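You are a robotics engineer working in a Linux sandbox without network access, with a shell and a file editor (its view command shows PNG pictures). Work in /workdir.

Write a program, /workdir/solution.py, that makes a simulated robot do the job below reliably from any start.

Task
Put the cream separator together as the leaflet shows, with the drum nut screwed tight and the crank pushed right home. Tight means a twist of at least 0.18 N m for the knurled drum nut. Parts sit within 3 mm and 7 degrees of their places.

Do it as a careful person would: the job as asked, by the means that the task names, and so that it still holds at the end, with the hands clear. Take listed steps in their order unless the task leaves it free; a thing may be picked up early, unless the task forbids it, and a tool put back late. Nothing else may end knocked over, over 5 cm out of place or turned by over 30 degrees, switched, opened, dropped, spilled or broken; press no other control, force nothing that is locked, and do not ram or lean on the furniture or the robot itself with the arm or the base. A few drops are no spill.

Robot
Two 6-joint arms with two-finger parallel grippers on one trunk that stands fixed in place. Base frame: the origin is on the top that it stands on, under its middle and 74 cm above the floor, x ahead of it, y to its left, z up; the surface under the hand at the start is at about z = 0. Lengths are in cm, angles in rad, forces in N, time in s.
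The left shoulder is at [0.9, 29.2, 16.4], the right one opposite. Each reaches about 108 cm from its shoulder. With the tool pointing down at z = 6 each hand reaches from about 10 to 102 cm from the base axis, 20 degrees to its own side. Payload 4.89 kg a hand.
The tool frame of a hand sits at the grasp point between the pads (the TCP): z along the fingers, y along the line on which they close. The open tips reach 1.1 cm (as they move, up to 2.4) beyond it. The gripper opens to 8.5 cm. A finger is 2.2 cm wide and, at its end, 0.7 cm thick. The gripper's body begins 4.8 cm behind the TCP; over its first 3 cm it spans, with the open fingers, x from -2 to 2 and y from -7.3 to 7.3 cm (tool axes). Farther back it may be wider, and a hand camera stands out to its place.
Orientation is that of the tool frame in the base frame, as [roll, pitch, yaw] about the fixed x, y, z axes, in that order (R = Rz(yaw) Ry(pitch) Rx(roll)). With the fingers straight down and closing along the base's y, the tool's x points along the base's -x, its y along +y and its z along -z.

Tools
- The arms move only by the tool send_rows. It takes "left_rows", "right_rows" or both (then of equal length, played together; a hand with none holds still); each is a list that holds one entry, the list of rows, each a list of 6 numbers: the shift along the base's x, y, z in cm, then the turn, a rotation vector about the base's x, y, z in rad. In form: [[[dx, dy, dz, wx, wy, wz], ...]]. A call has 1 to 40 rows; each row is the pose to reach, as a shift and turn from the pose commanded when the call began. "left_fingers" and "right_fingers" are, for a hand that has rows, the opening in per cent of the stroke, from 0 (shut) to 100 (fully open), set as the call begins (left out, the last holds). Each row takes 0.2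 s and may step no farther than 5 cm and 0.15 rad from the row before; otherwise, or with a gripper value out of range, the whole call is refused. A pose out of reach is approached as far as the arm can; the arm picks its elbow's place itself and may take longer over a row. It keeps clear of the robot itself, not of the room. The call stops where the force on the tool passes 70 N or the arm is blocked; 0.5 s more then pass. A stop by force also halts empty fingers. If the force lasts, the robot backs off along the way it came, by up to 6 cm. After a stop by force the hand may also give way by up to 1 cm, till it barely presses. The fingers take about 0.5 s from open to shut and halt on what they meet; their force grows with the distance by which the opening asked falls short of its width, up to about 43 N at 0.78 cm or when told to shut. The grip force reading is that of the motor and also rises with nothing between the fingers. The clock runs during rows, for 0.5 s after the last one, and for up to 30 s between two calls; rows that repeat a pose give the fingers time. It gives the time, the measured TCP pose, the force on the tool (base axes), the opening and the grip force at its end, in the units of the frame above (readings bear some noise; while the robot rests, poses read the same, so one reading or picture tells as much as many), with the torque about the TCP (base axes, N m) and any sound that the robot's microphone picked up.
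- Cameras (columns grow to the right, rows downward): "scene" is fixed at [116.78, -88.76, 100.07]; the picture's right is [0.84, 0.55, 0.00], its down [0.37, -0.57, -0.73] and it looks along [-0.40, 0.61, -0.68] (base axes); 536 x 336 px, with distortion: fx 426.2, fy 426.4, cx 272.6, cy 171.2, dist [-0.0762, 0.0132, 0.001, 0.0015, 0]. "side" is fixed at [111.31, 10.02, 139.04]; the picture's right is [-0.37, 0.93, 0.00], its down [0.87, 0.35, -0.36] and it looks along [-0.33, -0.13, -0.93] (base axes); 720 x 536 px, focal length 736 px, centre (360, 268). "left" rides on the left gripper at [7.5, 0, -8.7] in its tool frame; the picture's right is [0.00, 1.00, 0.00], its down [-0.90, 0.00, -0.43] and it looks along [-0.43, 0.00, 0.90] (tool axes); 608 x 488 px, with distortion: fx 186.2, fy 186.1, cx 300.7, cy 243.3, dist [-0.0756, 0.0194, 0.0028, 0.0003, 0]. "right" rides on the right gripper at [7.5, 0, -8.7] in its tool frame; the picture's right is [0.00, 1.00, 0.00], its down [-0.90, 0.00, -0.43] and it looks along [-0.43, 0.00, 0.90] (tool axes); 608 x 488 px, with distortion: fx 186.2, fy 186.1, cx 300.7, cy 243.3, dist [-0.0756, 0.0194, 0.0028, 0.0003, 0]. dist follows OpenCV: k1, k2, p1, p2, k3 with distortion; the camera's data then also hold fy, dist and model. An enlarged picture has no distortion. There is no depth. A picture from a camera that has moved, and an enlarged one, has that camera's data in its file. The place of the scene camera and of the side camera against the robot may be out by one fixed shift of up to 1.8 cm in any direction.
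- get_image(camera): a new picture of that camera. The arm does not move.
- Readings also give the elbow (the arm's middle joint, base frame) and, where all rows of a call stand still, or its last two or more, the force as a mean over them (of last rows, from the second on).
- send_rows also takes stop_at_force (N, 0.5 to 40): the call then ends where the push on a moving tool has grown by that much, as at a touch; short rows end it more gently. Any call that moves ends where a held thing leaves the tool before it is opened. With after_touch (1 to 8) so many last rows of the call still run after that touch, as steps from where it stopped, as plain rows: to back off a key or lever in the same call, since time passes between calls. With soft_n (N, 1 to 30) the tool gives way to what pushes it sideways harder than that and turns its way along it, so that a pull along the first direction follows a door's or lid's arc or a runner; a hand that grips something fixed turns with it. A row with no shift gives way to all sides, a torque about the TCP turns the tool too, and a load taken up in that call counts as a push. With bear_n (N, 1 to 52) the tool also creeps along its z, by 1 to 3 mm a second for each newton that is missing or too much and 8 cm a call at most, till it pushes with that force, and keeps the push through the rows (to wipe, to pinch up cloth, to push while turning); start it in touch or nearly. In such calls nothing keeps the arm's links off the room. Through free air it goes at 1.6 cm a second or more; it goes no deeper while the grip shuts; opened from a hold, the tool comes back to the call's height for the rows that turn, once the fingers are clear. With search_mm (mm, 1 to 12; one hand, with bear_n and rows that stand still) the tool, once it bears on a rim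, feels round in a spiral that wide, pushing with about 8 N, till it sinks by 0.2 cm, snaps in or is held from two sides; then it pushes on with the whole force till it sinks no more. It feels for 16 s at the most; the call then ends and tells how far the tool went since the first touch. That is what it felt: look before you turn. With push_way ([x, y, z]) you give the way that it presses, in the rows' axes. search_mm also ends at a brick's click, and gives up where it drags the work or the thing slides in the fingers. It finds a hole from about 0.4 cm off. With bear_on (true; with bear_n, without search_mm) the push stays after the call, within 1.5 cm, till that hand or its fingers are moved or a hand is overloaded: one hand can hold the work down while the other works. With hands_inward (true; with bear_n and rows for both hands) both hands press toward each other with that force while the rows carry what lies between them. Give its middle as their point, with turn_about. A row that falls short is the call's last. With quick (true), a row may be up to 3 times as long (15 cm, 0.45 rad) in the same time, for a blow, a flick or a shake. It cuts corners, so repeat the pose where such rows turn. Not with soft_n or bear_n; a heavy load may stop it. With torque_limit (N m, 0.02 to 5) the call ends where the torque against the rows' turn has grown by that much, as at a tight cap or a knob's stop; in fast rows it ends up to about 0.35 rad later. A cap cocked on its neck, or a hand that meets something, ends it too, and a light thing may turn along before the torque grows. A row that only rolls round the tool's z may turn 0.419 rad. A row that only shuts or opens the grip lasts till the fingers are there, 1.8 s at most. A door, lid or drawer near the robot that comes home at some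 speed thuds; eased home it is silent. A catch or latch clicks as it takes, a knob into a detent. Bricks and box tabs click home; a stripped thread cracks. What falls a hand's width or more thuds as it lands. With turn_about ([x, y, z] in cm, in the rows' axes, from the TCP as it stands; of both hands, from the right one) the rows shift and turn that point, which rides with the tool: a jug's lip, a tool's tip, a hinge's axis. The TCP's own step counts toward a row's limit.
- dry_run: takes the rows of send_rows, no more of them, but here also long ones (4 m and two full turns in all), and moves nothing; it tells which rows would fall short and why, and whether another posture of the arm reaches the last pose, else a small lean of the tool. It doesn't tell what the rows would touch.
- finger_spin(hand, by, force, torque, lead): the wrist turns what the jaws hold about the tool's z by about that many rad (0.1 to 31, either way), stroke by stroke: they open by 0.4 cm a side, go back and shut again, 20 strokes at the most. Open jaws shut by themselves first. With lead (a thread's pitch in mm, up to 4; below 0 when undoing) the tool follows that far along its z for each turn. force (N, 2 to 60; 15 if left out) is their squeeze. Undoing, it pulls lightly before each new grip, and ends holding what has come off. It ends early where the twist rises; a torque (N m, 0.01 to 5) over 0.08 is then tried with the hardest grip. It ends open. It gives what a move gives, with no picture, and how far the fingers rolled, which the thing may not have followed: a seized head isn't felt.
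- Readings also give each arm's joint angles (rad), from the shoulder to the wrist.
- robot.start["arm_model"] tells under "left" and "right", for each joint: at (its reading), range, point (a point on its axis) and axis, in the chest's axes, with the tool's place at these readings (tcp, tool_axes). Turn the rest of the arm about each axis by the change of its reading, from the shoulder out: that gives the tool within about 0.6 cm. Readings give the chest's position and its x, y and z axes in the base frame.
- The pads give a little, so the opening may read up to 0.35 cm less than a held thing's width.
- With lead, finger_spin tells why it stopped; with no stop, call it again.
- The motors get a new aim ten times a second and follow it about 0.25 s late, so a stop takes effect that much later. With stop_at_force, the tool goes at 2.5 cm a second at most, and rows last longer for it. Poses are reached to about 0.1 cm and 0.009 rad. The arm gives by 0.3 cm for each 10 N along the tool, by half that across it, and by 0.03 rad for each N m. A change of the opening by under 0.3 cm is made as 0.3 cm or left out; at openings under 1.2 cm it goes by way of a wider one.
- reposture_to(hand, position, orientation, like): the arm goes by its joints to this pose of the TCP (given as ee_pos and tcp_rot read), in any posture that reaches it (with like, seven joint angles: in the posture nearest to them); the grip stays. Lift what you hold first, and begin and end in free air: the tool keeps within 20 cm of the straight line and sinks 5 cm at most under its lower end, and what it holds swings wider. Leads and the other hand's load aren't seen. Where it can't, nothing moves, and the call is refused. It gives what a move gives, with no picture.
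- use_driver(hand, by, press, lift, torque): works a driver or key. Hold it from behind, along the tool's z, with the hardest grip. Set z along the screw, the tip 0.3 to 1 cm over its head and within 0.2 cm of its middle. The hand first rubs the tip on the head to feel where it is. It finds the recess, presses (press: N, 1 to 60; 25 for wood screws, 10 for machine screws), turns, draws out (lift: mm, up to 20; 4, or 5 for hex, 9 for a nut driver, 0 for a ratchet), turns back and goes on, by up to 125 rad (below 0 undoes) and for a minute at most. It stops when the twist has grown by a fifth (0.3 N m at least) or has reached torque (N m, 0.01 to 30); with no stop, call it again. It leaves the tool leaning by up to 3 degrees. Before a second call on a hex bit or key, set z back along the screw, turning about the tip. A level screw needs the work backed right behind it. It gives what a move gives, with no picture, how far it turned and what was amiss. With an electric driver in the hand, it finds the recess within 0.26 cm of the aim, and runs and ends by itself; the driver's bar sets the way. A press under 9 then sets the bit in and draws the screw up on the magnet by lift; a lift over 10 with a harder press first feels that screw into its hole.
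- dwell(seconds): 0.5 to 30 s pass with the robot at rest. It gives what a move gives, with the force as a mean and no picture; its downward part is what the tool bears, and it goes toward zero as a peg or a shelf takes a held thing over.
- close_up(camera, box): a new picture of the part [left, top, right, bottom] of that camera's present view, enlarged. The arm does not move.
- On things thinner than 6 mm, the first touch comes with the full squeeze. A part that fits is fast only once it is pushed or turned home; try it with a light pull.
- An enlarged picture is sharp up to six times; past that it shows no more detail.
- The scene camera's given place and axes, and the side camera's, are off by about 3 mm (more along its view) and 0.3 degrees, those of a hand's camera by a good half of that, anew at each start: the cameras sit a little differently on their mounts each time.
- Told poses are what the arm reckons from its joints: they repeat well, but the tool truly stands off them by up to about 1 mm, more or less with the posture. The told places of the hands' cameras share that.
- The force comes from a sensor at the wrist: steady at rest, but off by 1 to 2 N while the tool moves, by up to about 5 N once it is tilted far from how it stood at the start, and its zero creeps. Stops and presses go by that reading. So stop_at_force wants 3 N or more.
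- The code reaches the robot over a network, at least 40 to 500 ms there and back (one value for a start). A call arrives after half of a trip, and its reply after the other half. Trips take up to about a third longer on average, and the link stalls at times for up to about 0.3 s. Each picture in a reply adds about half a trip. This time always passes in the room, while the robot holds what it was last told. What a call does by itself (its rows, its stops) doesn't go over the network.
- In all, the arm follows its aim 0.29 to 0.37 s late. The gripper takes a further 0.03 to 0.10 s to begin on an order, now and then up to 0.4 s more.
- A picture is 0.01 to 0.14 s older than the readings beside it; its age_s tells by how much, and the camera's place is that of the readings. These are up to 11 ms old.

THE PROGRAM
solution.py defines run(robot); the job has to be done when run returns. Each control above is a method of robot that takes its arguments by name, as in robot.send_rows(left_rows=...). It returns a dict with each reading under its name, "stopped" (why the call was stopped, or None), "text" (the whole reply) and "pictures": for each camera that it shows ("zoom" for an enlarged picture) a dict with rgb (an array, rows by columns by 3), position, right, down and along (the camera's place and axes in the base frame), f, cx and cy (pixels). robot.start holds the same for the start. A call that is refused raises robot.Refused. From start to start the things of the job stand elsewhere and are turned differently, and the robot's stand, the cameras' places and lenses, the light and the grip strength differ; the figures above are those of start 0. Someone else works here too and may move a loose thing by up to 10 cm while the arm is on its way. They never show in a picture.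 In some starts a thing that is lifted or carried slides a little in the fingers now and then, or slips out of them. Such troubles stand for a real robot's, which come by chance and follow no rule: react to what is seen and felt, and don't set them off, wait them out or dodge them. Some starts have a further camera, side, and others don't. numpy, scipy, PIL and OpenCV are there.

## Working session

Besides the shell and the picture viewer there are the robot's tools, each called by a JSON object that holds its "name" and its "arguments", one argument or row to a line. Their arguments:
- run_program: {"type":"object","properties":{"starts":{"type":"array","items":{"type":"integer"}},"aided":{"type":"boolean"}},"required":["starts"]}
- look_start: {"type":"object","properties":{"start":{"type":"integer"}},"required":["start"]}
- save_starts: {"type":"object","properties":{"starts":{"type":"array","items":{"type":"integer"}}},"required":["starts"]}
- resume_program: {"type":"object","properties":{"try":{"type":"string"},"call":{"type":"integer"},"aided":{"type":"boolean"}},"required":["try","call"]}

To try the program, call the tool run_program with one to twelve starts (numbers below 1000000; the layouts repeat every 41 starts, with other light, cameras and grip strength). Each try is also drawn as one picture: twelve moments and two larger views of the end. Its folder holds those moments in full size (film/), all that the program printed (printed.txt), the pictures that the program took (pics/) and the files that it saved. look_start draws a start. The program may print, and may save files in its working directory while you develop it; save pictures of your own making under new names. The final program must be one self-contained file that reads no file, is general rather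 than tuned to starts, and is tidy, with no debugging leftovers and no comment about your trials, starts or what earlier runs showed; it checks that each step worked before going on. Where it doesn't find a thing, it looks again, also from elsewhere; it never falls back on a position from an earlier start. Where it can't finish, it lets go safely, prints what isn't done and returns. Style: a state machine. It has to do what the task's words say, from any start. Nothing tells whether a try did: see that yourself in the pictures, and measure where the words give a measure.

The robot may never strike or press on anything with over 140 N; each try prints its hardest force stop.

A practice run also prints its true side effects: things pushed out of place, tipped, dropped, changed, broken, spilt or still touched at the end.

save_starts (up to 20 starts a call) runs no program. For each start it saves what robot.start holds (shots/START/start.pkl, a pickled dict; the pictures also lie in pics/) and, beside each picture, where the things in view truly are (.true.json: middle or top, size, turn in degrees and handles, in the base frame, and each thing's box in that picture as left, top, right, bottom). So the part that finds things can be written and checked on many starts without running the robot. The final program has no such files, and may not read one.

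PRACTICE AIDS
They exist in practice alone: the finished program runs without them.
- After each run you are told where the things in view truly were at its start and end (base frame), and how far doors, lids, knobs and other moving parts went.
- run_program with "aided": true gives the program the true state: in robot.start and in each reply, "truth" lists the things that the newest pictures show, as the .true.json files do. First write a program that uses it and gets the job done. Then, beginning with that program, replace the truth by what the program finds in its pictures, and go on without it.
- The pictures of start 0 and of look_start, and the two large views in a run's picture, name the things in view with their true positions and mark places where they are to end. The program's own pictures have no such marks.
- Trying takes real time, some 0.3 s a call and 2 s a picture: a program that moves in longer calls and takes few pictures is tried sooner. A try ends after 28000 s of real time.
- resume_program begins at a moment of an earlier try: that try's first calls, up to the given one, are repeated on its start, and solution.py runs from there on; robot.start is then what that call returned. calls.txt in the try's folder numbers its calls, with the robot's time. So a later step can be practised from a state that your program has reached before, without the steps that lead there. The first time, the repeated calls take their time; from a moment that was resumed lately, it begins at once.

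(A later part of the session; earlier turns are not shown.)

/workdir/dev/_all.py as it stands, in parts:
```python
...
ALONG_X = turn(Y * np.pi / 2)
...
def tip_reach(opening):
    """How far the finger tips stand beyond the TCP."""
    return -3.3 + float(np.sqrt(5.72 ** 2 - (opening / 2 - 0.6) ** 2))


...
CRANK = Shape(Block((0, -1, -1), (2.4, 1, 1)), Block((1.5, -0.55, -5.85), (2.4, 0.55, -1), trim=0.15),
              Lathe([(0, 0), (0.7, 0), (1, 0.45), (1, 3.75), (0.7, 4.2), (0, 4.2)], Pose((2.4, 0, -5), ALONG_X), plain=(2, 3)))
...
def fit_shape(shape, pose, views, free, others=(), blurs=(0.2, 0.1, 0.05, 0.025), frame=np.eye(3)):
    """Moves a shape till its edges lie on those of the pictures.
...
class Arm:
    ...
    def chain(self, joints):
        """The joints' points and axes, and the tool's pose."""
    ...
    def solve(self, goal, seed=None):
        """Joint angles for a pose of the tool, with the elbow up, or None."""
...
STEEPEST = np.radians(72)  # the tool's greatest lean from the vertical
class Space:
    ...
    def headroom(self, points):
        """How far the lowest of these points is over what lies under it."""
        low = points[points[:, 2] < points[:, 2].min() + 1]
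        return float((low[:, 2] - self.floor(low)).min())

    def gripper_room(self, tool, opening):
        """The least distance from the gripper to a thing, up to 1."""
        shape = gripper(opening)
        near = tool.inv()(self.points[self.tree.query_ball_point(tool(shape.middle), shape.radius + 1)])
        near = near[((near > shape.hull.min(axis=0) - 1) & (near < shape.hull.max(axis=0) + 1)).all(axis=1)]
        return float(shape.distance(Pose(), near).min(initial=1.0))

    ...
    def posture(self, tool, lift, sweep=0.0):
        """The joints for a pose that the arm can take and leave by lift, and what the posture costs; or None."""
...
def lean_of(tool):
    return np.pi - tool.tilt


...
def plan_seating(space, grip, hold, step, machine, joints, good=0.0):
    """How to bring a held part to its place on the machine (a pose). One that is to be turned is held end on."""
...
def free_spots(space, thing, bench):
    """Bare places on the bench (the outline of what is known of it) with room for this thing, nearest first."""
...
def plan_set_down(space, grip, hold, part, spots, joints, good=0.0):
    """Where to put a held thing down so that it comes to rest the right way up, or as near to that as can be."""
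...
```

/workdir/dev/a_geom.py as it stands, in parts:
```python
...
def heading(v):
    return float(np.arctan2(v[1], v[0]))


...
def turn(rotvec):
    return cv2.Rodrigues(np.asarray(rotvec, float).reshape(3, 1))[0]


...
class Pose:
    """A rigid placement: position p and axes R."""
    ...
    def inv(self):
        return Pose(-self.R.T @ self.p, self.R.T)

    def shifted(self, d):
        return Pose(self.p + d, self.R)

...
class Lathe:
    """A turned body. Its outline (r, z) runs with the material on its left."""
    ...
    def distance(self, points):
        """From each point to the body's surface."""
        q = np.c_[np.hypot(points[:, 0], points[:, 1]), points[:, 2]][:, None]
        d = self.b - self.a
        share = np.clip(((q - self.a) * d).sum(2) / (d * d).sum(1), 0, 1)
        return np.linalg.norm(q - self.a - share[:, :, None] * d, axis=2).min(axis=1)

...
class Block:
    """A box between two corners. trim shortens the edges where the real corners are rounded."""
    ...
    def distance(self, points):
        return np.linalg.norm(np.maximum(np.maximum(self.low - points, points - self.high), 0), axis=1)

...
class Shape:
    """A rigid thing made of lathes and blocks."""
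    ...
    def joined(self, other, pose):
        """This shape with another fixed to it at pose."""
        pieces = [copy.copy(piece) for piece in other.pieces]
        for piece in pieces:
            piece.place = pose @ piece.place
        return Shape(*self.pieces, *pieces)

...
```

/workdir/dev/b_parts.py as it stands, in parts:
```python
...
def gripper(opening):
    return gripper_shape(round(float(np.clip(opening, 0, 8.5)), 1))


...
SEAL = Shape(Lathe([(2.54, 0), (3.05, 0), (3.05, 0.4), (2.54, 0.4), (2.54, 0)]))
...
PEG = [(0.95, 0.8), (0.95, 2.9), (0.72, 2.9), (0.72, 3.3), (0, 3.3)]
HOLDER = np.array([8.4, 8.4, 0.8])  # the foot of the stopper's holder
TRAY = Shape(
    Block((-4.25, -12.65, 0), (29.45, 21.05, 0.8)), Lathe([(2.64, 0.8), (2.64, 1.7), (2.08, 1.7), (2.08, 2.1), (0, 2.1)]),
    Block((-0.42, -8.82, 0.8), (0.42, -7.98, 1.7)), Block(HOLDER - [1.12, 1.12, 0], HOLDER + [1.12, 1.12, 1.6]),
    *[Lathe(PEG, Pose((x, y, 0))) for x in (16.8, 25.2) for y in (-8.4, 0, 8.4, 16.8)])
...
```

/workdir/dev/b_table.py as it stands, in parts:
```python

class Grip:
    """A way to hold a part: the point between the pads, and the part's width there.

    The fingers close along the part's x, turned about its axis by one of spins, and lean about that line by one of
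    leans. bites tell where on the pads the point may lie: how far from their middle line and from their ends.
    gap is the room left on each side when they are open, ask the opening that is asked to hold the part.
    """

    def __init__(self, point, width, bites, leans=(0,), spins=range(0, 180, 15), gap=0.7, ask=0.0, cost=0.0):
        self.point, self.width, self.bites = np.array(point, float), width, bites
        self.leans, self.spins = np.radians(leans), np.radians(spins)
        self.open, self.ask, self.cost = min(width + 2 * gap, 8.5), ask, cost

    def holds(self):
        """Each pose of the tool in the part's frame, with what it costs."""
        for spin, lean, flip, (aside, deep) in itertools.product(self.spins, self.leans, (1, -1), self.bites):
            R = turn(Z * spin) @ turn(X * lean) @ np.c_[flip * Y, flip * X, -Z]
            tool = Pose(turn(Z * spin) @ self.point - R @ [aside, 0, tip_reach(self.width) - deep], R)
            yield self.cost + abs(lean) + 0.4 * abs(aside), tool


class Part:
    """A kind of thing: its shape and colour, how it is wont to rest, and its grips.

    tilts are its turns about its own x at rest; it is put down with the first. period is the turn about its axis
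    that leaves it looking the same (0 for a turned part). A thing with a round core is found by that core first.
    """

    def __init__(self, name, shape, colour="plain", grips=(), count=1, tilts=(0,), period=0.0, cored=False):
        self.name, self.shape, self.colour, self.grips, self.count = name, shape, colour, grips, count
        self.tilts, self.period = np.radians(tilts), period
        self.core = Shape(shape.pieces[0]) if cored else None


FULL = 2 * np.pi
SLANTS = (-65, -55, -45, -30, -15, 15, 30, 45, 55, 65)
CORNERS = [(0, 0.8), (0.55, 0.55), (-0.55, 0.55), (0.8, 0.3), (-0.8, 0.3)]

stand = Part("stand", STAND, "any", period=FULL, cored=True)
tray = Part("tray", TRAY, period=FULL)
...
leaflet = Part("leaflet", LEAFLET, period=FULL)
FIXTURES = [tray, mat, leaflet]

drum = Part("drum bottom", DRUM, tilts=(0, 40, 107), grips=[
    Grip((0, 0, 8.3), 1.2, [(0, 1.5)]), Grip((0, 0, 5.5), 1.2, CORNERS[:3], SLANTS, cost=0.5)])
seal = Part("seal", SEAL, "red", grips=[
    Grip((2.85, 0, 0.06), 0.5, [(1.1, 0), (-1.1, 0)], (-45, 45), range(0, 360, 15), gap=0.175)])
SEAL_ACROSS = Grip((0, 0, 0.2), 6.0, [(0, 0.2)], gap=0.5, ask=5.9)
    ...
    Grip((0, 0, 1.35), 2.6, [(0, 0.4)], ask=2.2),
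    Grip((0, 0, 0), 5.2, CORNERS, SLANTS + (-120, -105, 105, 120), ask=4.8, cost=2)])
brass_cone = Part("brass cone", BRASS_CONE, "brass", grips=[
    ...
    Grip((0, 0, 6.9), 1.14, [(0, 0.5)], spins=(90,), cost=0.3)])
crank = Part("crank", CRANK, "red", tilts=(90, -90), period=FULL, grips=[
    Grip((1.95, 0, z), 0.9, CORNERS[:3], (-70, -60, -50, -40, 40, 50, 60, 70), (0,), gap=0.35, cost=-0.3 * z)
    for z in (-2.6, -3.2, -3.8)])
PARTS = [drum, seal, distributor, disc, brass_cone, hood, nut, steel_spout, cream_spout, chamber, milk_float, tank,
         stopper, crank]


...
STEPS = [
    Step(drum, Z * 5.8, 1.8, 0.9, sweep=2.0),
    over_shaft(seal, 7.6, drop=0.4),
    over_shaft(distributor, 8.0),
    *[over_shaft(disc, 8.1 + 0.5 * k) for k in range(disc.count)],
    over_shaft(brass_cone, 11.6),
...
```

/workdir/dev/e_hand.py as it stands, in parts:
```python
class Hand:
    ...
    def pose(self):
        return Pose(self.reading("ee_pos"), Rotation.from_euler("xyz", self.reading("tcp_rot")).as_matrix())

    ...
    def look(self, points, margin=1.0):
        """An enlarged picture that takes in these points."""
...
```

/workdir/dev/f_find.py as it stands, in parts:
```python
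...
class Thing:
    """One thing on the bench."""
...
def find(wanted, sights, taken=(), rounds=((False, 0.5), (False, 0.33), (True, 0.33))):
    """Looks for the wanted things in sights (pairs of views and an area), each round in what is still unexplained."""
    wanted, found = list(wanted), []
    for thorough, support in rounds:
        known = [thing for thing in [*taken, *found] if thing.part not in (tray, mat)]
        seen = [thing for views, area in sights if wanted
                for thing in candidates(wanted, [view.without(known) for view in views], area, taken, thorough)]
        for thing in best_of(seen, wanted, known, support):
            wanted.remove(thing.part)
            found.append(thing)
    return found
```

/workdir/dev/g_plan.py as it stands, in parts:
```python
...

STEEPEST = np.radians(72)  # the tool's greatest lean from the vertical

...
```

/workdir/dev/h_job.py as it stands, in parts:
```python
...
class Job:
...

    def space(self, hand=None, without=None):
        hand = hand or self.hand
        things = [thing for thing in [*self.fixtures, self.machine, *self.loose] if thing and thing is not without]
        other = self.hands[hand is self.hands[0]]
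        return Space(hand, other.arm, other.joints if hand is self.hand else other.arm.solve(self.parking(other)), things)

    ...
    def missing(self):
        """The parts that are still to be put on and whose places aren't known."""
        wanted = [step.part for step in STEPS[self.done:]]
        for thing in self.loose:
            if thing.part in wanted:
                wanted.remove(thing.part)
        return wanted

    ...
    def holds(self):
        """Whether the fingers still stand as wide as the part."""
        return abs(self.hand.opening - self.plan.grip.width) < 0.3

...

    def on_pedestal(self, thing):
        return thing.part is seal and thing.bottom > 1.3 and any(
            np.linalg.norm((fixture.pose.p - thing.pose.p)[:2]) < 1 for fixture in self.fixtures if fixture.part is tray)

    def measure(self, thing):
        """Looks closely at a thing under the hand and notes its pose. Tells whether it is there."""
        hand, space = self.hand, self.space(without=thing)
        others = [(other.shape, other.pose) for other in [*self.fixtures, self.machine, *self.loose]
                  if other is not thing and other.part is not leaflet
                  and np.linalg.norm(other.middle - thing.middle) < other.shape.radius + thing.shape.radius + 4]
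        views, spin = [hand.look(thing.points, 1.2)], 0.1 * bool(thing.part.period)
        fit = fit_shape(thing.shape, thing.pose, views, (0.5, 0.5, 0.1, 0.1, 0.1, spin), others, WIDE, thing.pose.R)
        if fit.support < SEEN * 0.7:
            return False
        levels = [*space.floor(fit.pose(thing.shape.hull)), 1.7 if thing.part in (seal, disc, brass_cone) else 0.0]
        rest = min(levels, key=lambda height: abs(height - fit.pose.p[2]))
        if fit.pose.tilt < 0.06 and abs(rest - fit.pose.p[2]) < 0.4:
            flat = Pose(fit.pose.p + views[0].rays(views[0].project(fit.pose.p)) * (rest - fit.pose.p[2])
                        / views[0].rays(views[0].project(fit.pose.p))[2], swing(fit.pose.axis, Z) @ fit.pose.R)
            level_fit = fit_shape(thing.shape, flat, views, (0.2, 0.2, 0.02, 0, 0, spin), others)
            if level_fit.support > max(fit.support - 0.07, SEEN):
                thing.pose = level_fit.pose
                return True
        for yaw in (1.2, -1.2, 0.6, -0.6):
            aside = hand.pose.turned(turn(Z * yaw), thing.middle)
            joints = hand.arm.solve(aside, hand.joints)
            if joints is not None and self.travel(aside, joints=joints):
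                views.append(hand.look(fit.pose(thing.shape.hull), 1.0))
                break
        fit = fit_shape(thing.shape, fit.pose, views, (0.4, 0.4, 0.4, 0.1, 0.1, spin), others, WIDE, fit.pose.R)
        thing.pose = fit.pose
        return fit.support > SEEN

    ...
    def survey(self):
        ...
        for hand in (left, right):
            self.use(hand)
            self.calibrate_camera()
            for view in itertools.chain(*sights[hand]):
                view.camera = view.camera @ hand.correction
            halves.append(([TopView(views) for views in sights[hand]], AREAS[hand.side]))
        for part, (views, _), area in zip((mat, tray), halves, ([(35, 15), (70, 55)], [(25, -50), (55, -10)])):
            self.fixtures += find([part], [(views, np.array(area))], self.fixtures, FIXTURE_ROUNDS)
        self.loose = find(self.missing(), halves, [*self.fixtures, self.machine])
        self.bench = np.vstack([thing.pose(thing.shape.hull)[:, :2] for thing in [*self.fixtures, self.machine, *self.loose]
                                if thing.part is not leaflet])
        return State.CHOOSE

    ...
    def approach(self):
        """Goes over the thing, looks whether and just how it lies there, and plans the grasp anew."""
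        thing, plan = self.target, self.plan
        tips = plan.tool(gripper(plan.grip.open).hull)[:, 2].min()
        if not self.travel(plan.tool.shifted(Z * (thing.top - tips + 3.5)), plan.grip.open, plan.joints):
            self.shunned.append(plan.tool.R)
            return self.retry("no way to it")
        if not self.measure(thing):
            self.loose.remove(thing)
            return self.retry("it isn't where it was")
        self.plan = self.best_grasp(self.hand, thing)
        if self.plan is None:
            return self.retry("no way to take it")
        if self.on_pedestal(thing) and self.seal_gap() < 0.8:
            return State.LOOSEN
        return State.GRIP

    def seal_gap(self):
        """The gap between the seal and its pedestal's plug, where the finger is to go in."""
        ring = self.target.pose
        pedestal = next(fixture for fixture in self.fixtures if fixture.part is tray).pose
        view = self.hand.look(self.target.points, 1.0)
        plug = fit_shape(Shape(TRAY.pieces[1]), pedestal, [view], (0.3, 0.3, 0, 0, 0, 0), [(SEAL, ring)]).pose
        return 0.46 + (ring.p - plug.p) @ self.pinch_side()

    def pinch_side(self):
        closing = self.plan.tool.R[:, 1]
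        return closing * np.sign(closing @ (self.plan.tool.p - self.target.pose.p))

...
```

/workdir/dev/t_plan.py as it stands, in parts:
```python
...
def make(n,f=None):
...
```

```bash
        hand, thing, space = self.hand, self.hand.held, self.space()
        thing.pose = hand.load
        plan = plan_set_down(space, self.plan.grip, hand.hold, thing.part, free_spots(space, thing, self.bench), hand.joints)
        if plan is None or not self.travel(plan.tool.shifted(Z * 2), joints=plan.joints):
            return State.FINISH if self.holds() else self.lost()
        aimed = plan.tool @ hand.hold
        if not self.holds() or not self.see_load():
            return self.lost()
        hand.creep((aimed @ hand.hold.inv()).shifted(-Z * 0.4), Z, force=3.0)
        thing.pose = hand.load
        self.let_go(Z * 5)
        self.loose.append(thing)
        return self.retry("put down to be taken anew")

    def see_load(self):
        """Looks how the held thing sits in the fingers. Tells whether it shows there."""
        hand, thing = self.hand, self.hand.held
        views, best = [hand.look(hand.load(thing.shape.hull), 0.9)], Fit(hand.load)
        tool, pads = hand.pose, hand.pose(Z * (tip_reach(hand.opening) - 0.5))
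        for shift, angle in [(0, 0), (0.6, 0), (0, 0.2), (0, -0.2), (1.2, 0), (0.6, 0.4), (0.6, -0.4)]:
            start = hand.load.shifted(-Z * shift).turned(turn(tool.R[:, 1] * angle), pads)
            fit = fit_shape(thing.shape, start, views, (0.3, 0.1, 0.2, 0.04, 0.1, 0.06), frame=tool.R)
            best = fit if fit.support > best.support + 0.03 else best
            if best.support > SEEN * 1.5:
                break
        hand.hold = tool.inv() @ best.pose
        return best.support > SEEN * 0.8

    def aim(self):
        """Looks at the part and the machine, and sets the part right before its place."""
        hand, step, machine = self.hand, self.step, self.machine
        if not self.see_load():
            return State.SET_DOWN
        top = machine.points[np.linalg.norm(machine.points - hand.load.p, axis=1) < 16]
        fit = fit_shape(machine.shape, machine.pose, [hand.look(top, 0.5)], (0.25, 0.25, 0.03, 0, 0, 0.01),
                        [(hand.held.shape, hand.load)])
        if fit.support > SEEN * 0.7:
            machine.pose = fit.pose
        seat = machine.pose @ step.seat.shifted(step.way * step.drop)
        spin = heading(seat.R.T @ hand.load.R[:, 0])
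        spin -= wrap(spin, step.part.period) if step.part.period else 0.0
        goal = seat @ Pose(R=turn(Z * spin)) @ hand.hold.inv()
        if np.linalg.norm(rotvec_of(goal.R @ self.plan.tool.R.T)) > 0.15:
            return State.CARRY
        self.plan.tool = goal
        return State.INSERT

    def short(self):
        """How far the held part is from where it is to be let go."""
        return float((self.hand.load.p - (self.plan.tool @ self.hand.hold).p) @ self.way)

    def insert(self):
        """Lowers the part by feel, and presses it home."""
        hand, step, way = self.hand, self.step, self.way
        goal = self.plan.tool.shifted(-way * 0.25)
        hand.creep(goal, way, [step.mouth - step.drop + 0.25])
        if step.part is drum and 0.3 < self.short() < 1.2:
            self.turn_onto_spindle()
        elif self.short() > 0.3 and self.holds():
            hand.bear(-way, 8, search_mm=3)
            if self.short() > 0.3:
                hand.creep(goal.shifted(hand.pose.p - goal.p - way * ((hand.pose.p - goal.p) @ way)), way, force=6.0)
        if not self.holds():
            return self.lost()
        if self.short() > 0.3:
            hand.move(hand.pose.shifted(way * (step.travel - step.drop - self.short())), step=1.5)
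            self.misses += 1
            print(f"{step.part.name}: it doesn't go on")
            return State.AIM if self.misses % 3 else State.SET_DOWN
        if step.press:
            hand.bear(-way, step.press)
        return State.TIGHTEN if step.part is nut else State.RELEASE

    def turn_onto_spindle(self):
        """Turns the drum bottom under a light push till its square socket drops onto the spindle."""
        hand = self.hand
        for _ in range(6):
            start = hand.pose
            hand.play([start.turned(turn(-Z * 0.04 * (i + 1))) for i in range(8)], bear_n=5, torque_limit=0.1)
            if self.short() < 0.65 or not self.holds():
                break
        hand.move(hand.pose.turned(turn(Z * 0.05)))
        hand.bear(-Z, 8)

    def tighten(self):
        """Starts the nut on its thread, then spins it down till it is tight."""
        hand, start = self.hand, self.hand.pose
        hand.play([start.turned(turn(-Z * 0.14 * (i + 1))) for i in range(27)], bear_n=5, torque_limit=0.15)
        for _ in range(5):
            reply = self.link.call("finger_spin", hand=hand.side, by=14, force=25, torque=TIGHT, lead=THREAD)
            if "torque asked" in reply["text"]:
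                break
        hand.held = None
        hand.move(hand.pose.shifted(Z * 3), step=2.0)
        return State.CHECK

    def release(self):
        step = self.step
        if step.part is crank:
            self.let_go(-self.hand.pose.axis * 4)
            return State.PUSH_HOME
        self.let_go(Z * max(step.travel - step.drop - 1, 3))
        return State.CHECK

    def push_home(self):
        """Pushes the crank onto its shaft with the shut fingers."""
        hand, way = self.hand, self.way
        hub = (self.machine.pose @ self.step.seat)(X * 2.4)
        space, options = self.space(), []
        for lean, flip in itertools.product((0.0, 0.4, 0.8), (1, -1)):
            along, across = unit(-Z - way * np.tan(lean)), flip * np.cross(Z, way)
            R = np.c_[np.cross(across, along), across, along]
            corner = np.array([-1.1 * np.sign(R[:, 0] @ way), 0, tip_reach(0) - 0.4 * (lean == 0)])
            tool = Pose(hub - R @ corner, R)
            posture = space.posture(tool, way * 4)
            if posture and space.gripper_room(tool, 0.0) > 0.5:
                options.append(Plan(posture[1] + abs(lean - 0.4), tool, posture[0], None))
        plan = min(options, key=lambda option: option.cost, default=None)
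        self.loose.append(Thing(crank, self.machine.pose @ self.step.seat.shifted(X * self.step.drop)))
        arrived = plan and self.travel(plan.tool.shifted(way * (self.step.drop + 1.2)), 0.0, plan.joints)
        self.loose.pop()
        if arrived:
            hand.creep(plan.tool.shifted(-way * 0.5), way, [1.5], force=5.0)
            for force in (10, 20, 30, 40, 50):
                hand.bear(-way, force)
            hand.move(hand.pose.shifted(way * 2), step=1.5)
        return State.CHECK

    def check(self):
        """Looks whether the part sits in its place."""
        hand, step, machine = self.hand, self.step, self.machine
        seat = machine.pose @ step.seat
        if step.part.period and (self.plan.tool @ hand.hold).R[:, 0] @ seat.R[:, 0] < 0:
            seat = seat @ Pose(R=turn(Z * np.pi))
        view, others = hand.look(seat(step.part.shape.hull), 1.2), [(machine.shape, machine.pose)]
        free = np.r_[0.08 + 0.15 * step.way, 0.02, 0.02, 0.03 * bool(step.part.period)]
        fit = fit_shape(step.part.shape, seat, [view], free, others, frame=machine.pose.R)
        if fit.support > SEEN * 0.8 and np.linalg.norm(fit.pose.p - seat.p) < 0.28:
            machine.shape = machine.shape.joined(step.part.shape, step.seat)
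            self.done, self.tries, self.misses, self.shunned = self.done + 1, 0, 0, []
            return State.CHOOSE if self.done < len(STEPS) else State.FINISH
        fits = [fit_shape(step.part.shape, seat.shifted(self.way * out), [view], (0.3, 0.3, 0.3, 0.1, 0.1, 0.05), others)
                for out in np.arange(0, step.travel, 0.6)]
        fit = max(fits, key=lambda fit: fit.support)
        if fit.support > SEEN:
            self.loose.append(Thing(step.part, fit.pose, fit.support))
        return self.retry("it doesn't sit in its place")

    def finish(self):
        """Lets go of what is held, takes the hands away and tells what isn't done."""
        hand = self.hand
        if hand.held:
            lowest = hand.load(hand.held.shape.hull)[:, 2].min()
            hand.creep(hand.pose.shifted(-Z * lowest), Z, force=3.0)
            self.let_go(Z * 6)
        self.travel(self.parking(hand))
        left = [step.part.name for step in STEPS[self.done:]]
        print("Not put on: " + ", ".join(left) if left else "The separator is put together.")
        return State.END


WIDE = (0.4, 0.2, 0.1, 0.05, 0.025)
FIXTURE_ROUNDS = ((False, 0.25), (True, 0.2))


def run(robot):
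    Job(robot).run()
E
python3 - <<'E'
p='/workdir/dev/g_plan.py'; s=open(p).read()
s=s.replace("def __init__(self, hand, other, things):","def __init__(self, hand, other_arm, other_joints, things):")
s=s.replace('''        self.other, self.other_radii = other.arm.links(other.joints)
        hand_points = other.pose(gripper(other.opening).points[::40])
''','''        self.other, self.other_radii = other_arm.links(other_joints)
        hand_points = other_arm.chain(other_joints)[2](gripper(8.5).points[::100])
''')
open(p,'w').write(s)
E
cat > z_dev.py <<'E'


# ---- development logging (not part of the final program)
import time, pickle
def r2(v,n=2): return np.round(np.asarray(v,float),n).tolist()
def ps(P): return '%s y%.0f t%.1f'%(r2(P.p),np.degrees(P.yaw),np.degrees(P.tilt))
NAMES={'stand':'separator stand','seal':'drum seal','distributor':'milk distributor','hood':'drum hood','float':'milk float','stopper':'milk stopper','crank':'separator crank'}
SHAPES={id(p.shape):p.name for p in PARTS+FIXTURES+[stand]}
DEV={'job':None,'n':0,'state':'','truth':[]}
_fit=fit_shape
def fit_shape(shape,pose,views,free,others=(),*a,**k):
    f=_fit(shape,pose,views,free,others,*a,**k)
    if not isinstance(views[0],TopView):
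        name=SHAPES.get(id(shape),'machine'); m=f.pose(shape.middle)
        T=sorted([t for t in DEV['truth'] if t['name']==NAMES.get(name,name)],key=lambda t:np.linalg.norm(m-t['centre']))
        print('      fit %s s%.2f n%d d%s -> %s'%(name,f.support,f.count,r2(f.pose.p-pose.p),ps(f.pose)),('err %s t%s'%(r2(m-T[0]['centre']),T[0]['tilt']) if T else ''),'#%d'%DEV['n'])
        v=views[-1]; im=v.rgb[:,:,::-1].copy(); pts,_=seen_edges(shape,f.pose,v,others)
        for u,w in v.project(f.pose(pts)):
            if abs(u)<5000 and abs(w)<5000: cv2.circle(im,(int(u*16),int(w*16)),14,(0,255,0),-1,cv2.LINE_AA,4)
        cv2.imwrite('o%03d_%s_%s.jpg'%(DEV['n'],DEV['state'],name.replace(' ','_')),im,[1,80]); DEV['n']+=1
    return f
_call=Link.call
def call(self,control,**a):
    r=_call(self,control,**a); DEV['calls']=DEV.get('calls',0)+1
    if r.get('truth'): DEV['truth']=r['truth']
    job=DEV['job']; h=job.hand
    opts={k:(r2(v) if not isinstance(v,str) else v) for k,v in a.items() if not k.endswith('_rows') and k not in('hand','push_way')}
    notes=[l[:230] for l in r['text'].split('\n') if not l.startswith(('clock','left_','right_','chest','stops so far','Nothing in')) and 'joints allow' not in l and 'changed by as much as was asked' not in l and l.strip()]
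    if control!='close_up' and (notes or r['stopped'] or set(opts)-{'left_fingers','right_fingers'} or opts):
        print('    c%d %s %s -> %s w%.2f F%s T%s'%(DEV['calls'],control.replace('send_rows',''),str(opts).replace("'",''),r2(h.pose.p),h.opening,r2(h.force,1),r2(h.reading('torque'))),('load '+ps(h.load)) if h.held else '',' | '.join(notes))
    return r
Link.call=call
def logged(name):
    f=getattr(Job,name)
    def g(self):
        DEV['job']=self; DEV['state']=name; t=time.process_time()
        print('%s %s %s t=%.0f c%d'%(name.upper(),STEPS[self.done].part.name if self.done<len(STEPS) else '',self.hand.side,self.link.last['clock'],DEV.get('calls',0)),flush=True)
        s=f(self)
        if name=='survey' and self.machine:
            for h in self.hands: print('   calib',h.side,r2(h.correction.p),r2(np.degrees(rotvec_of(h.correction.R))))
            print('   '+'; '.join('%s %s %.2f'%(t.part.name,ps(t.pose),t.support) for t in [self.machine]+self.fixtures+self.loose),'missing',[p.name for p in self.missing()])
            pickle.dump([(t.part.name,t.pose.p,t.pose.R,t.support) for t in [self.machine]+self.fixtures+self.loose],open('found.pkl','wb'))
        if name=='search': print('   '+'; '.join('%s %s %.2f'%(t.part.name,ps(t.pose),t.support) for t in self.loose if t.part is self.step.part),'missing',[p.name for p in self.missing()])
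        if name in('choose','approach','carry') and self.plan: print('      plan',self.hand.side,'cost %.2f lean %.0f'%(self.plan.cost,np.degrees(lean_of(self.plan.tool))),r2(self.plan.tool.p),'j',r2(self.plan.joints,1),'cpu %.1f'%(time.process_time()-t))
        return s
    setattr(Job,name,g)
for s_ in State:
    if s_ is not State.END: logged(s_.name.lower())
E
cat > mk.sh <<'E'
#!/bin/bash
# ./mk.sh [extra dev files]; no extras = the final program
cd /workdir/dev; cat a_geom.py b_parts.py b_table.py c_vis.py f_find.py d_arm.py e_hand.py g_plan.py h_job.py "$@" > /workdir/solution.py
python3 -m pyflakes /workdir/solution.py 2>/dev/null | head; python3 -c "import ast;ast.parse(open('/workdir/solution.py').read())"
E
./mk.sh z_dev.py
cat > t_plan.py <<'E'
# offline planning test on surveyed layouts
import os; os.environ['OMP_NUM_THREADS']='1'; os.environ['OPENBLAS_NUM_THREADS']='1'
import sys; sys.path.insert(0,'/workdir/dev')
from ut import *
globals().update(G:=lib('a_geom.py','b_parts.py','b_table.py','c_vis.py','f_find.py','d_arm.py','e_hand.py','g_plan.py','h_job.py'))
import pickle,time
from multiprocessing import Pool
class Fake:
    class Refused(Exception): pass
    def __init__(s,n): s.start=pickle.load(open(f'/workdir/shots/{n%41}/start.pkl','rb'))
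def put(h,P,j=None):
    j=h.arm.solve(P,j); L=h.link.last=dict(h.link.last)
    L[h.side+'_ee_pos']=P.p; L[h.side+'_tcp_rot']=Rotation.from_matrix(P.R).as_euler('xyz'); L[h.side+'_joint angles']=np.insert(j,2,0)
def make(n,f=None):
    J=Job(Fake(n)); PB={p.name:p for p in PARTS+FIXTURES+[stand]}
    th=[Thing(PB[nm],Pose(p,R),s) for nm,p,R,s in pickle.load(open(f or f'/workdir/surveys/{n}_found.pkl','rb'))]
    J.fixtures=[t for t in th if t.part in FIXTURES]; J.machine=[t for t in th if t.part is stand][0]; J.loose=[t for t in th if t.part in PARTS]
    for t in J.fixtures+[J.machine]: t.pose.p[2]=0
    J.bench=np.vstack([t.pose(t.shape.hull)[:,:2] for t in th if t.part is not leaflet])
    for h in J.hands: put(h,J.parking(h))
    sp=J.space()
    for t in J.loose:
        lv=min((0,.8,1.7),key=lambda z:abs(z-t.pose.p[2]))
        if t.pose.tilt<.07: t.pose=Pose([*t.pose.p[:2],lv],swing(t.pose.axis,Z)@t.pose.R)
        else: t.pose=t.pose.shifted(-Z*sp.headroom(t.points))
    def travel(goal,opening=None,joints=None):
        legs=plan_route(J.space(),goal,opening or 0.,joints)
        if legs is None: J.log.append('NOROUTE'); 
        put(J.hand,goal,joints); return True
    J.travel=travel; J.log=[]
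    return J
def job(n):
    J=make(n); out=[]; T0=time.time()
    while J.done<len(STEPS):
        t0=time.time(); J.log=[]; st=J.choose(); name=J.step.part.name[:7]
        if st is State.APPROACH:
            h,p,t=J.hand,J.plan,J.target; J.travel(p.tool.shifted(Z*(t.top-p.tool(gripper(p.grip.open).hull)[:,2].min()+3.5)),p.grip.open,p.joints); J.loose.remove(t)
            h.held,h.hold=t,p.tool.inv()@t.pose; put(h,p.tool.shifted(Z*2.5),p.joints); h.link.last[h.side+'_gripper_width']=p.grip.width
            st=J.carry(); q=J.plan
            s='%s:%s%.1f/%.0f'%(name,h.side[0],p.cost,np.degrees(lean_of(p.tool)))+('>%.0f'%np.degrees(lean_of(q.tool)) if st is State.AIM else '>DOWN')
            h.held=None
        else: s=name+':NONE'
        if time.time()-t0>3: s+='(%.0fs)'%(time.time()-t0)
        if J.log or 'NONE' in s or 'DOWN' in s or '(' in s or p.cost>1.5 or lean_of(p.tool)>.3: out.append(s+''.join(J.log))
        J.machine.shape=J.machine.shape.joined(J.step.part.shape,J.step.seat); J.done+=1
    print(n,'%.0fs'%(time.time()-T0),' '.join(out),flush=True)
if __name__=='__main__':
    ns=[int(a) for a in sys.argv[1:]] or [0,3,7,12,13,20,21,25,28,31,34,38]
    Pool(2).map(job,ns,1)
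E
timeout 550 python3 t_plan.py 0 20
```

```text
drum bottom: no way to take it
seal: no way to take it
crank: no way to take it
20 10s drum bo:NONE seal:NONE cone di:r0.3/17>0 stopper:r3.5/29>55 crank:NONE
seal: no way to take it
0 10s seal:NONE crank:r7.2/39>DOWN
```

```bash
cd /workdir/dev; python3 - <<'E'
p='/workdir/dev/b_parts.py'; s=open(p).read()
s=s.replace('''    Block((-4.25, -12.65, 0), (29.45, 21.05, 0.8)), Lathe([(2.64, 0.8), (2.64, 1.7), (2.08, 1.7), (2.08, 2.1), (0, 2.1)]),
    Block((-0.42, -8.82, 0.8), (0.42, -7.98, 1.7)), Block(''','''    Block((-4.25, -12.65, 0), (29.45, 21.05, 0.8)), Block((-0.42, -8.82, 0.8), (0.42, -7.98, 1.7)),
    Block(''')
s=s.replace('''HOLDER = ''','''PEDESTAL = Shape(Lathe([(2.64, 0.8), (2.64, 1.7), (2.08, 1.7), (2.08, 2.1), (0, 2.1)]))  # the seal's, at the tray's origin
HOLDER = ''')
open(p,'w').write(s)
p='/workdir/dev/b_table.py'; s=open(p).read()
s=s.replace('''FIXTURES = [tray, mat, leaflet]''','''pedestal = Part("pedestal", PEDESTAL)
FIXTURES = [tray, mat, leaflet, pedestal]''')
open(p,'w').write(s)
p='/workdir/dev/f_find.py'; s=open(p).read()
s=s.replace("if thing.part not in (tray, mat)]","if thing.part not in (tray, mat, pedestal)]")
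open(p,'w').write(s)
p='/workdir/dev/h_job.py'; s=open(p).read()
s=s.replace('''    def space(self, hand=None, without=None):
        hand = hand or self.hand
        things = [thing for thing in [*self.fixtures, self.machine, *self.loose] if thing and thing is not without]
''','''    def space(self, hand=None, without=None):
        """The room round a hand, less a thing and the pedestal that it lies on."""
        hand, left_out = hand or self.hand, [None, without, without and self.pedestal_under(without)]
        things = [thing for thing in [*self.fixtures, self.machine, *self.loose] if thing not in left_out]
''')
s=s.replace('''    def on_pedestal(self, thing):
        return thing.part is seal and thing.bottom > 1.3 and any(
            np.linalg.norm((fixture.pose.p - thing.pose.p)[:2]) < 1 for fixture in self.fixtures if fixture.part is tray)
''','''    def pedestal_under(self, thing):
        return next((fixture for fixture in self.fixtures if fixture.part is pedestal and thing.part is seal
                     and np.linalg.norm((fixture.pose.p - thing.pose.p)[:2]) < 1.2), None)
''')
s=s.replace("if self.on_pedestal(thing) and","if self.pedestal_under(thing) and")
s=s.replace('''        ring = self.target.pose
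        pedestal = next(fixture for fixture in self.fixtures if fixture.part is tray).pose
        view = self.hand.look(self.target.points, 1.0)
        plug = fit_shape(Shape(TRAY.pieces[1]), pedestal, [view], (0.3, 0.3, 0, 0, 0, 0), [(SEAL, ring)]).pose
        return 0.46 + (ring.p - plug.p) @ self.pinch_side()
''','''        ring, plug = self.target, self.pedestal_under(self.target)
        return 0.46 + (ring.pose.p - plug.pose.p) @ self.pinch_side()
''')
s=s.replace('''                thing.pose = level_fit.pose
                return True
''','''                thing.pose, plug = level_fit.pose, self.pedestal_under(thing)
                if plug:
                    plug.pose = fit_shape(PEDESTAL, plug.pose, views, (0.3, 0.3, 0, 0, 0, 0), [(SEAL, thing.pose)]).pose
                return True
''')
s=s.replace('''        self.loose = find(self.missing(), halves''','''        self.fixtures += [Thing(pedestal, thing.pose) for thing in self.fixtures if thing.part is tray]
        self.loose = find(self.missing(), halves''')
open(p,'w').write(s)
p='/workdir/dev/t_plan.py'; s=open(p).read()
s=s.replace("    J.bench=","    if not f: J.fixtures+=[Thing(pedestal,t.pose) for t in J.fixtures if t.part is tray]\n    J.bench=")
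open(p,'w').write(s)
E
cat > t_v.py <<'E'
from t_plan import *
import collections
def why(J,thing,hand):
    sp=J.space(hand,thing); pose=thing.pose; C=collections.Counter()
    if thing.part.period == 0 and pose.tilt > 0.05: pose = pose @ Pose(R=turn(Z * heading(np.cross(pose.R.T @ Z, Z))))
    spots=free_spots(sp,thing,J.bench); print('spots',np.round(spots,1))
    for grip in thing.part.grips:
        for cost,local in grip.holds():
            tool=pose@local
            if not(lean_of(tool) < STEEPEST - 0.2 and abs(tool.R[2, 1]) < 0.45): C['steep']+=1; continue
            if min(sp.headroom(tool(gripper(w).hull)) for w in (grip.open, grip.width)) < 0.04: C['floor']+=1; continue
            if sp.gripper_room(tool,grip.open)<.12: C['room']+=1; continue
            if min(gripper(grip.open).distance(tool.shifted(Z * dz), thing.points).min() for dz in (0, 1, 2.5)) < 0.03: C['own']+=1; continue
            p=sp.posture(tool,8*Z)
            if p is None: C['ik' if hand.arm.solve(tool) is None else 'arm']+=1; continue
            hold=tool.inv()@pose
            s=plan_seating(sp,grip,hold,J.step,J.machine.pose,p[0],.5)
            if s: C['seat']+=1; continue
            d=plan_set_down(sp,grip,hold,thing.part,spots,p[0],1.5); C['down' if d else 'nodown']+=1
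    print(thing.part.name,hand.side,dict(C))
J=make(20); why(J,[t for t in J.loose if t.part is drum][0],J.hands[0])
J.done=1; why(J,[t for t in J.loose if t.part is seal][0],J.hands[0])
for n in (0,20):
    J=make(n); J.done=len(STEPS)-1; J.loose=[t for t in J.loose if t.part is crank]; print('stand',J.machine.pose.p,np.degrees(J.machine.pose.yaw),J.loose[0].pose.R.round(1))
    for s in STEPS[:-1]: J.machine.shape=J.machine.shape.joined(s.part.shape,s.seat)
    for h in J.hands: why(J,J.loose[0],h)
E
python3 t_v.py
```

```text
spots [[ 30.3 -32.1   0. ]
 [ 30.3 -34.1   0. ]
 [ 30.3 -28.1   0. ]]
drum bottom right {'steep': 708, 'ik': 28, 'floor': 8}
spots [[ 34.3 -22.1   0. ]
 [ 28.3 -22.1   0. ]
 [ 26.3 -24.1   0. ]]
seal right {'room': 12, 'floor': 96, 'seat': 62, 'arm': 7, 'ik': 15}
stand [50.61090089 10.3539447   0.        ] -86.5725025652658 [[-0. -0.  1.]
 [ 1.  0.  0.]
 [-0.  1.  0.]]
spots [[66.5 -2.9  0. ]
 [70.5 -2.9  0. ]
 [64.5 -2.9  0. ]]
crank right {'floor': 48, 'own': 22, 'down': 2, 'steep': 72}
spots [[66.5 -2.9  0. ]
 [70.5 -2.9  0. ]
 [64.5 -2.9  0. ]]
crank left {'floor': 48, 'own': 22, 'arm': 2, 'steep': 72}
stand [54.72569428  4.42356021  0.        ] 90.1203657353113 [[-0. -0.  1.]
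 [ 1.  0.  0.]
 [-0.  1.  0.]]
spots [[74.3  1.9  0. ]
 [74.3  3.9  0. ]
 [76.3  9.9  0. ]]
crank right {'floor': 48, 'own': 6, 'room': 18, 'steep': 72}
spots [[74.3  1.9  0. ]
 [74.3  3.9  0. ]
 [76.3  9.9  0. ]]
crank left {'floor': 48, 'own': 6, 'room': 18, 'steep': 72}
```

```bash
cd /workdir/dev; cat > t_v.py <<'E'
from t_plan import *
J=make(20); A=J.hands[0].arm; rng=np.random.default_rng(0); n=f=0; bad=[]
t0=time.time()
while n<600:
    j=rng.uniform(A.low+.1,A.high-.1); j[0]=rng.uniform(-1,1.2)
    if j[2]<.4 or np.sin(j[4])*np.sign(A.home[4])<.32: continue
    P=A.chain(j)[2]
    if not(20<P.p[0]<80 and abs(P.p[1])<55 and 0<P.p[2]<35 and lean_of(P)<STEEPEST): continue
    n+=1; s=A.solve(P)
    if s is None: f+=1; bad.append((np.round(j,1).tolist(),np.round(P.p).tolist(),round(np.degrees(lean_of(P)))))
print(n,f,bad[:12],time.time()-t0); print(A.points,A.axes,A.home)
E
python3 t_v.py
```

```text
600 0 [] 1.5584564208984375
[[  5.98 -42.02  16.4 ]
 [  4.69 -28.28  16.4 ]
 [  2.89 -41.61  58.79]
 [ 41.74 -37.97  55.05]
 [ 40.56 -25.33  55.05]
 [ 50.52 -24.39  45.06]] [[ 0.00000000e+00  0.00000000e+00  1.00000000e+00]
 [-9.30959923e-02  9.95657138e-01  0.00000000e+00]
 [-9.30959923e-02  9.95657138e-01  0.00000000e+00]
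 [ 9.30959923e-02 -9.95657138e-01  0.00000000e+00]
 [-9.95656536e-01 -9.30959360e-02 -1.09995198e-03]
 [ 9.99999255e-04  6.99999479e-04 -9.99999255e-01]] [ 0.0932  -0.07156  1.73817  1.66766  1.57027  0.0925 ]
```

```bash
cd /workdir/dev; python3 - <<'E'
p='/workdir/dev/b_table.py'; s=open(p).read()
a=s.index('class Grip'); b=s.index('class Part')
s=s[:a]+'''class Grip:
    """A way to hold a part: the point between the pads, and the part's width there.

    The fingers close along the x of frame (the part's own, if left out), turned about its z by one of spins, and
    lean about that line to either side by one of leans. bites tell where on the pads the point may lie: how far
    from their middle line and from their ends. gap is the room left on each side when they are open, ask the
    opening that is asked to hold the part.
    """

    def __init__(self, point, width, bites, leans=(0,), spins=range(0, 180, 15), gap=0.7, ask=0.0, cost=0.0, frame=Pose()):
        self.point, self.width, self.frame = np.array(point, float), width, frame
        self.bites = sorted({(side * aside, deep) for aside, deep in bites for side in (-1, 1)})
        self.leans, self.spins = np.radians(np.union1d(leans, np.negative(leans))), np.radians(spins)
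        self.open, self.ask, self.cost = min(width + 2 * gap, 8.5), ask, cost

    @functools.cached_property
    def holds(self):
        """Each pose of the tool in the part's frame, with what it costs."""
        found = []
        for spin, lean, flip, (aside, deep) in itertools.product(self.spins, self.leans, (1, -1), self.bites):
            R = turn(Z * spin) @ turn(X * lean) @ np.c_[flip * Y, flip * X, -Z]
            tool = Pose(turn(Z * spin) @ self.point - R @ [aside, 0, tip_reach(self.width) - deep], R)
            found.append((self.cost + abs(lean) + 0.4 * abs(aside), self.frame @ tool))
        return found


'''+s[b:]
a=s.index('SLANTS ='); b=s.index('stand = Part')
s=s[:a]+'''SLANTS = (15, 30, 45, 55, 65, 80, 95, 110)
CORNERS = [(0, 0.8), (0.55, 0.55), (0.8, 0.3)]

'''+s[b:]
s=s.replace("CORNERS[:3], SLANTS","CORNERS[:2], SLANTS").replace(" + (-120, -105, 105, 120)"," + (125,)")
s=s.replace("[(1.1, 0), (-1.1, 0)], (-45, 45)","[(1.1, 0)], (45,)")
a=s.index('crank = Part'); b=s.index('PARTS = [')
s=s[:a]+'''crank = Part("crank", CRANK, "red", tilts=(90, -90), period=FULL, grips=[
    *[Grip((1.95, 0, -z), 0.9, [(0, 0.4), (0.55, 0.55), (0.8, 0.3)], range(50, 125, 5), (0,), gap=0.3)
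      for z in (2.2, 2.35, 2.5, 2.65, 2.8)],
    Grip((1.2, 0, 0), 2.4, CORNERS[:2], range(45, 140, 15), (0,), cost=1),
    Grip((0, 0, 2.6), 2.0, CORNERS[:2], range(45, 140, 15), (0,), cost=1, frame=Pose((2.4, 0, -5), ALONG_X))])
'''+s[b:]
open(p,'w').write(s)
p='/workdir/dev/g_plan.py'; s=open(p).read()
s=s.replace("grip.holds():","grip.holds:")
s=s.replace("STEEPEST = np.radians(72)","STEEPEST = np.radians(76)").replace("STEEPEST - 0.2 and","STEEPEST - 0.25 and")
open(p,'w').write(s)
E
timeout 550 python3 t_plan.py
```

```text
0 20s seal:r2.4/45>45 crank:r4.0/24>65(8s)
3 22s seal:r2.4/45>45 distrib:r1.9/30>30(3s) float c:l1.3/30>30 crank:l4.1/35>55(7s)
stopper: no way to take it
7 18s seal:r2.4/45>45(3s) cone di:r0.6/24>0 stopper:NONE crank:r5.6/20>DOWN(6s)
12 20s seal:r2.4/45>45 drum nu:r0.8/18>0 float c:l0.4/19>0 tank:l2.0/0>0 stopper:r6.7/10>DOWN crank:r5.7/16>DOWN(8s)
steel spout: no way to take it
tank: no way to take it
13 19s seal:r2.4/45>45 steel s:NONE cream s:l1.3/0>0NOROUTE float:r1.0/0>0NOROUTE tank:NONE stopper:r9.8/57>DOWN crank:r5.7/24>DOWN(7s)
20 21s drum bo:r10.8/19>DOWN seal:r2.4/45>45(3s) cone di:r0.3/17>0 stopper:r3.5/29>55 crank:r6.0/10>DOWN(6s)
21 18s drum bo:r11.4/3>DOWN seal:r2.4/45>45 crank:r5.6/10>DOWN(6s)
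stopper: no way to take it
25 19s seal:r2.4/45>45 stopper:NONE crank:r5.9/25>DOWN(8s)
28 24s drum bo:r7.0/16>DOWN(6s) seal:r2.4/45>45 tank:l1.8/0>0 stopper:r3.6/21>65 crank:l2.5/25>65(6s)
stopper: no way to take it
31 22s drum bo:r5.9/5>DOWN(3s) seal:r2.4/45>45(4s) stopper:NONE crank:r5.6/9>DOWN(6s)
34 19s seal:r2.4/45>45 cone di:r0.2/18>0 stopper:r8.5/4>DOWN crank:r2.6/35>55(6s)
38 19s seal:r2.4/45>45 float c:l0.3/18>0 stopper:r2.4/34>55 crank:r5.6/15>DOWN(7s)
```

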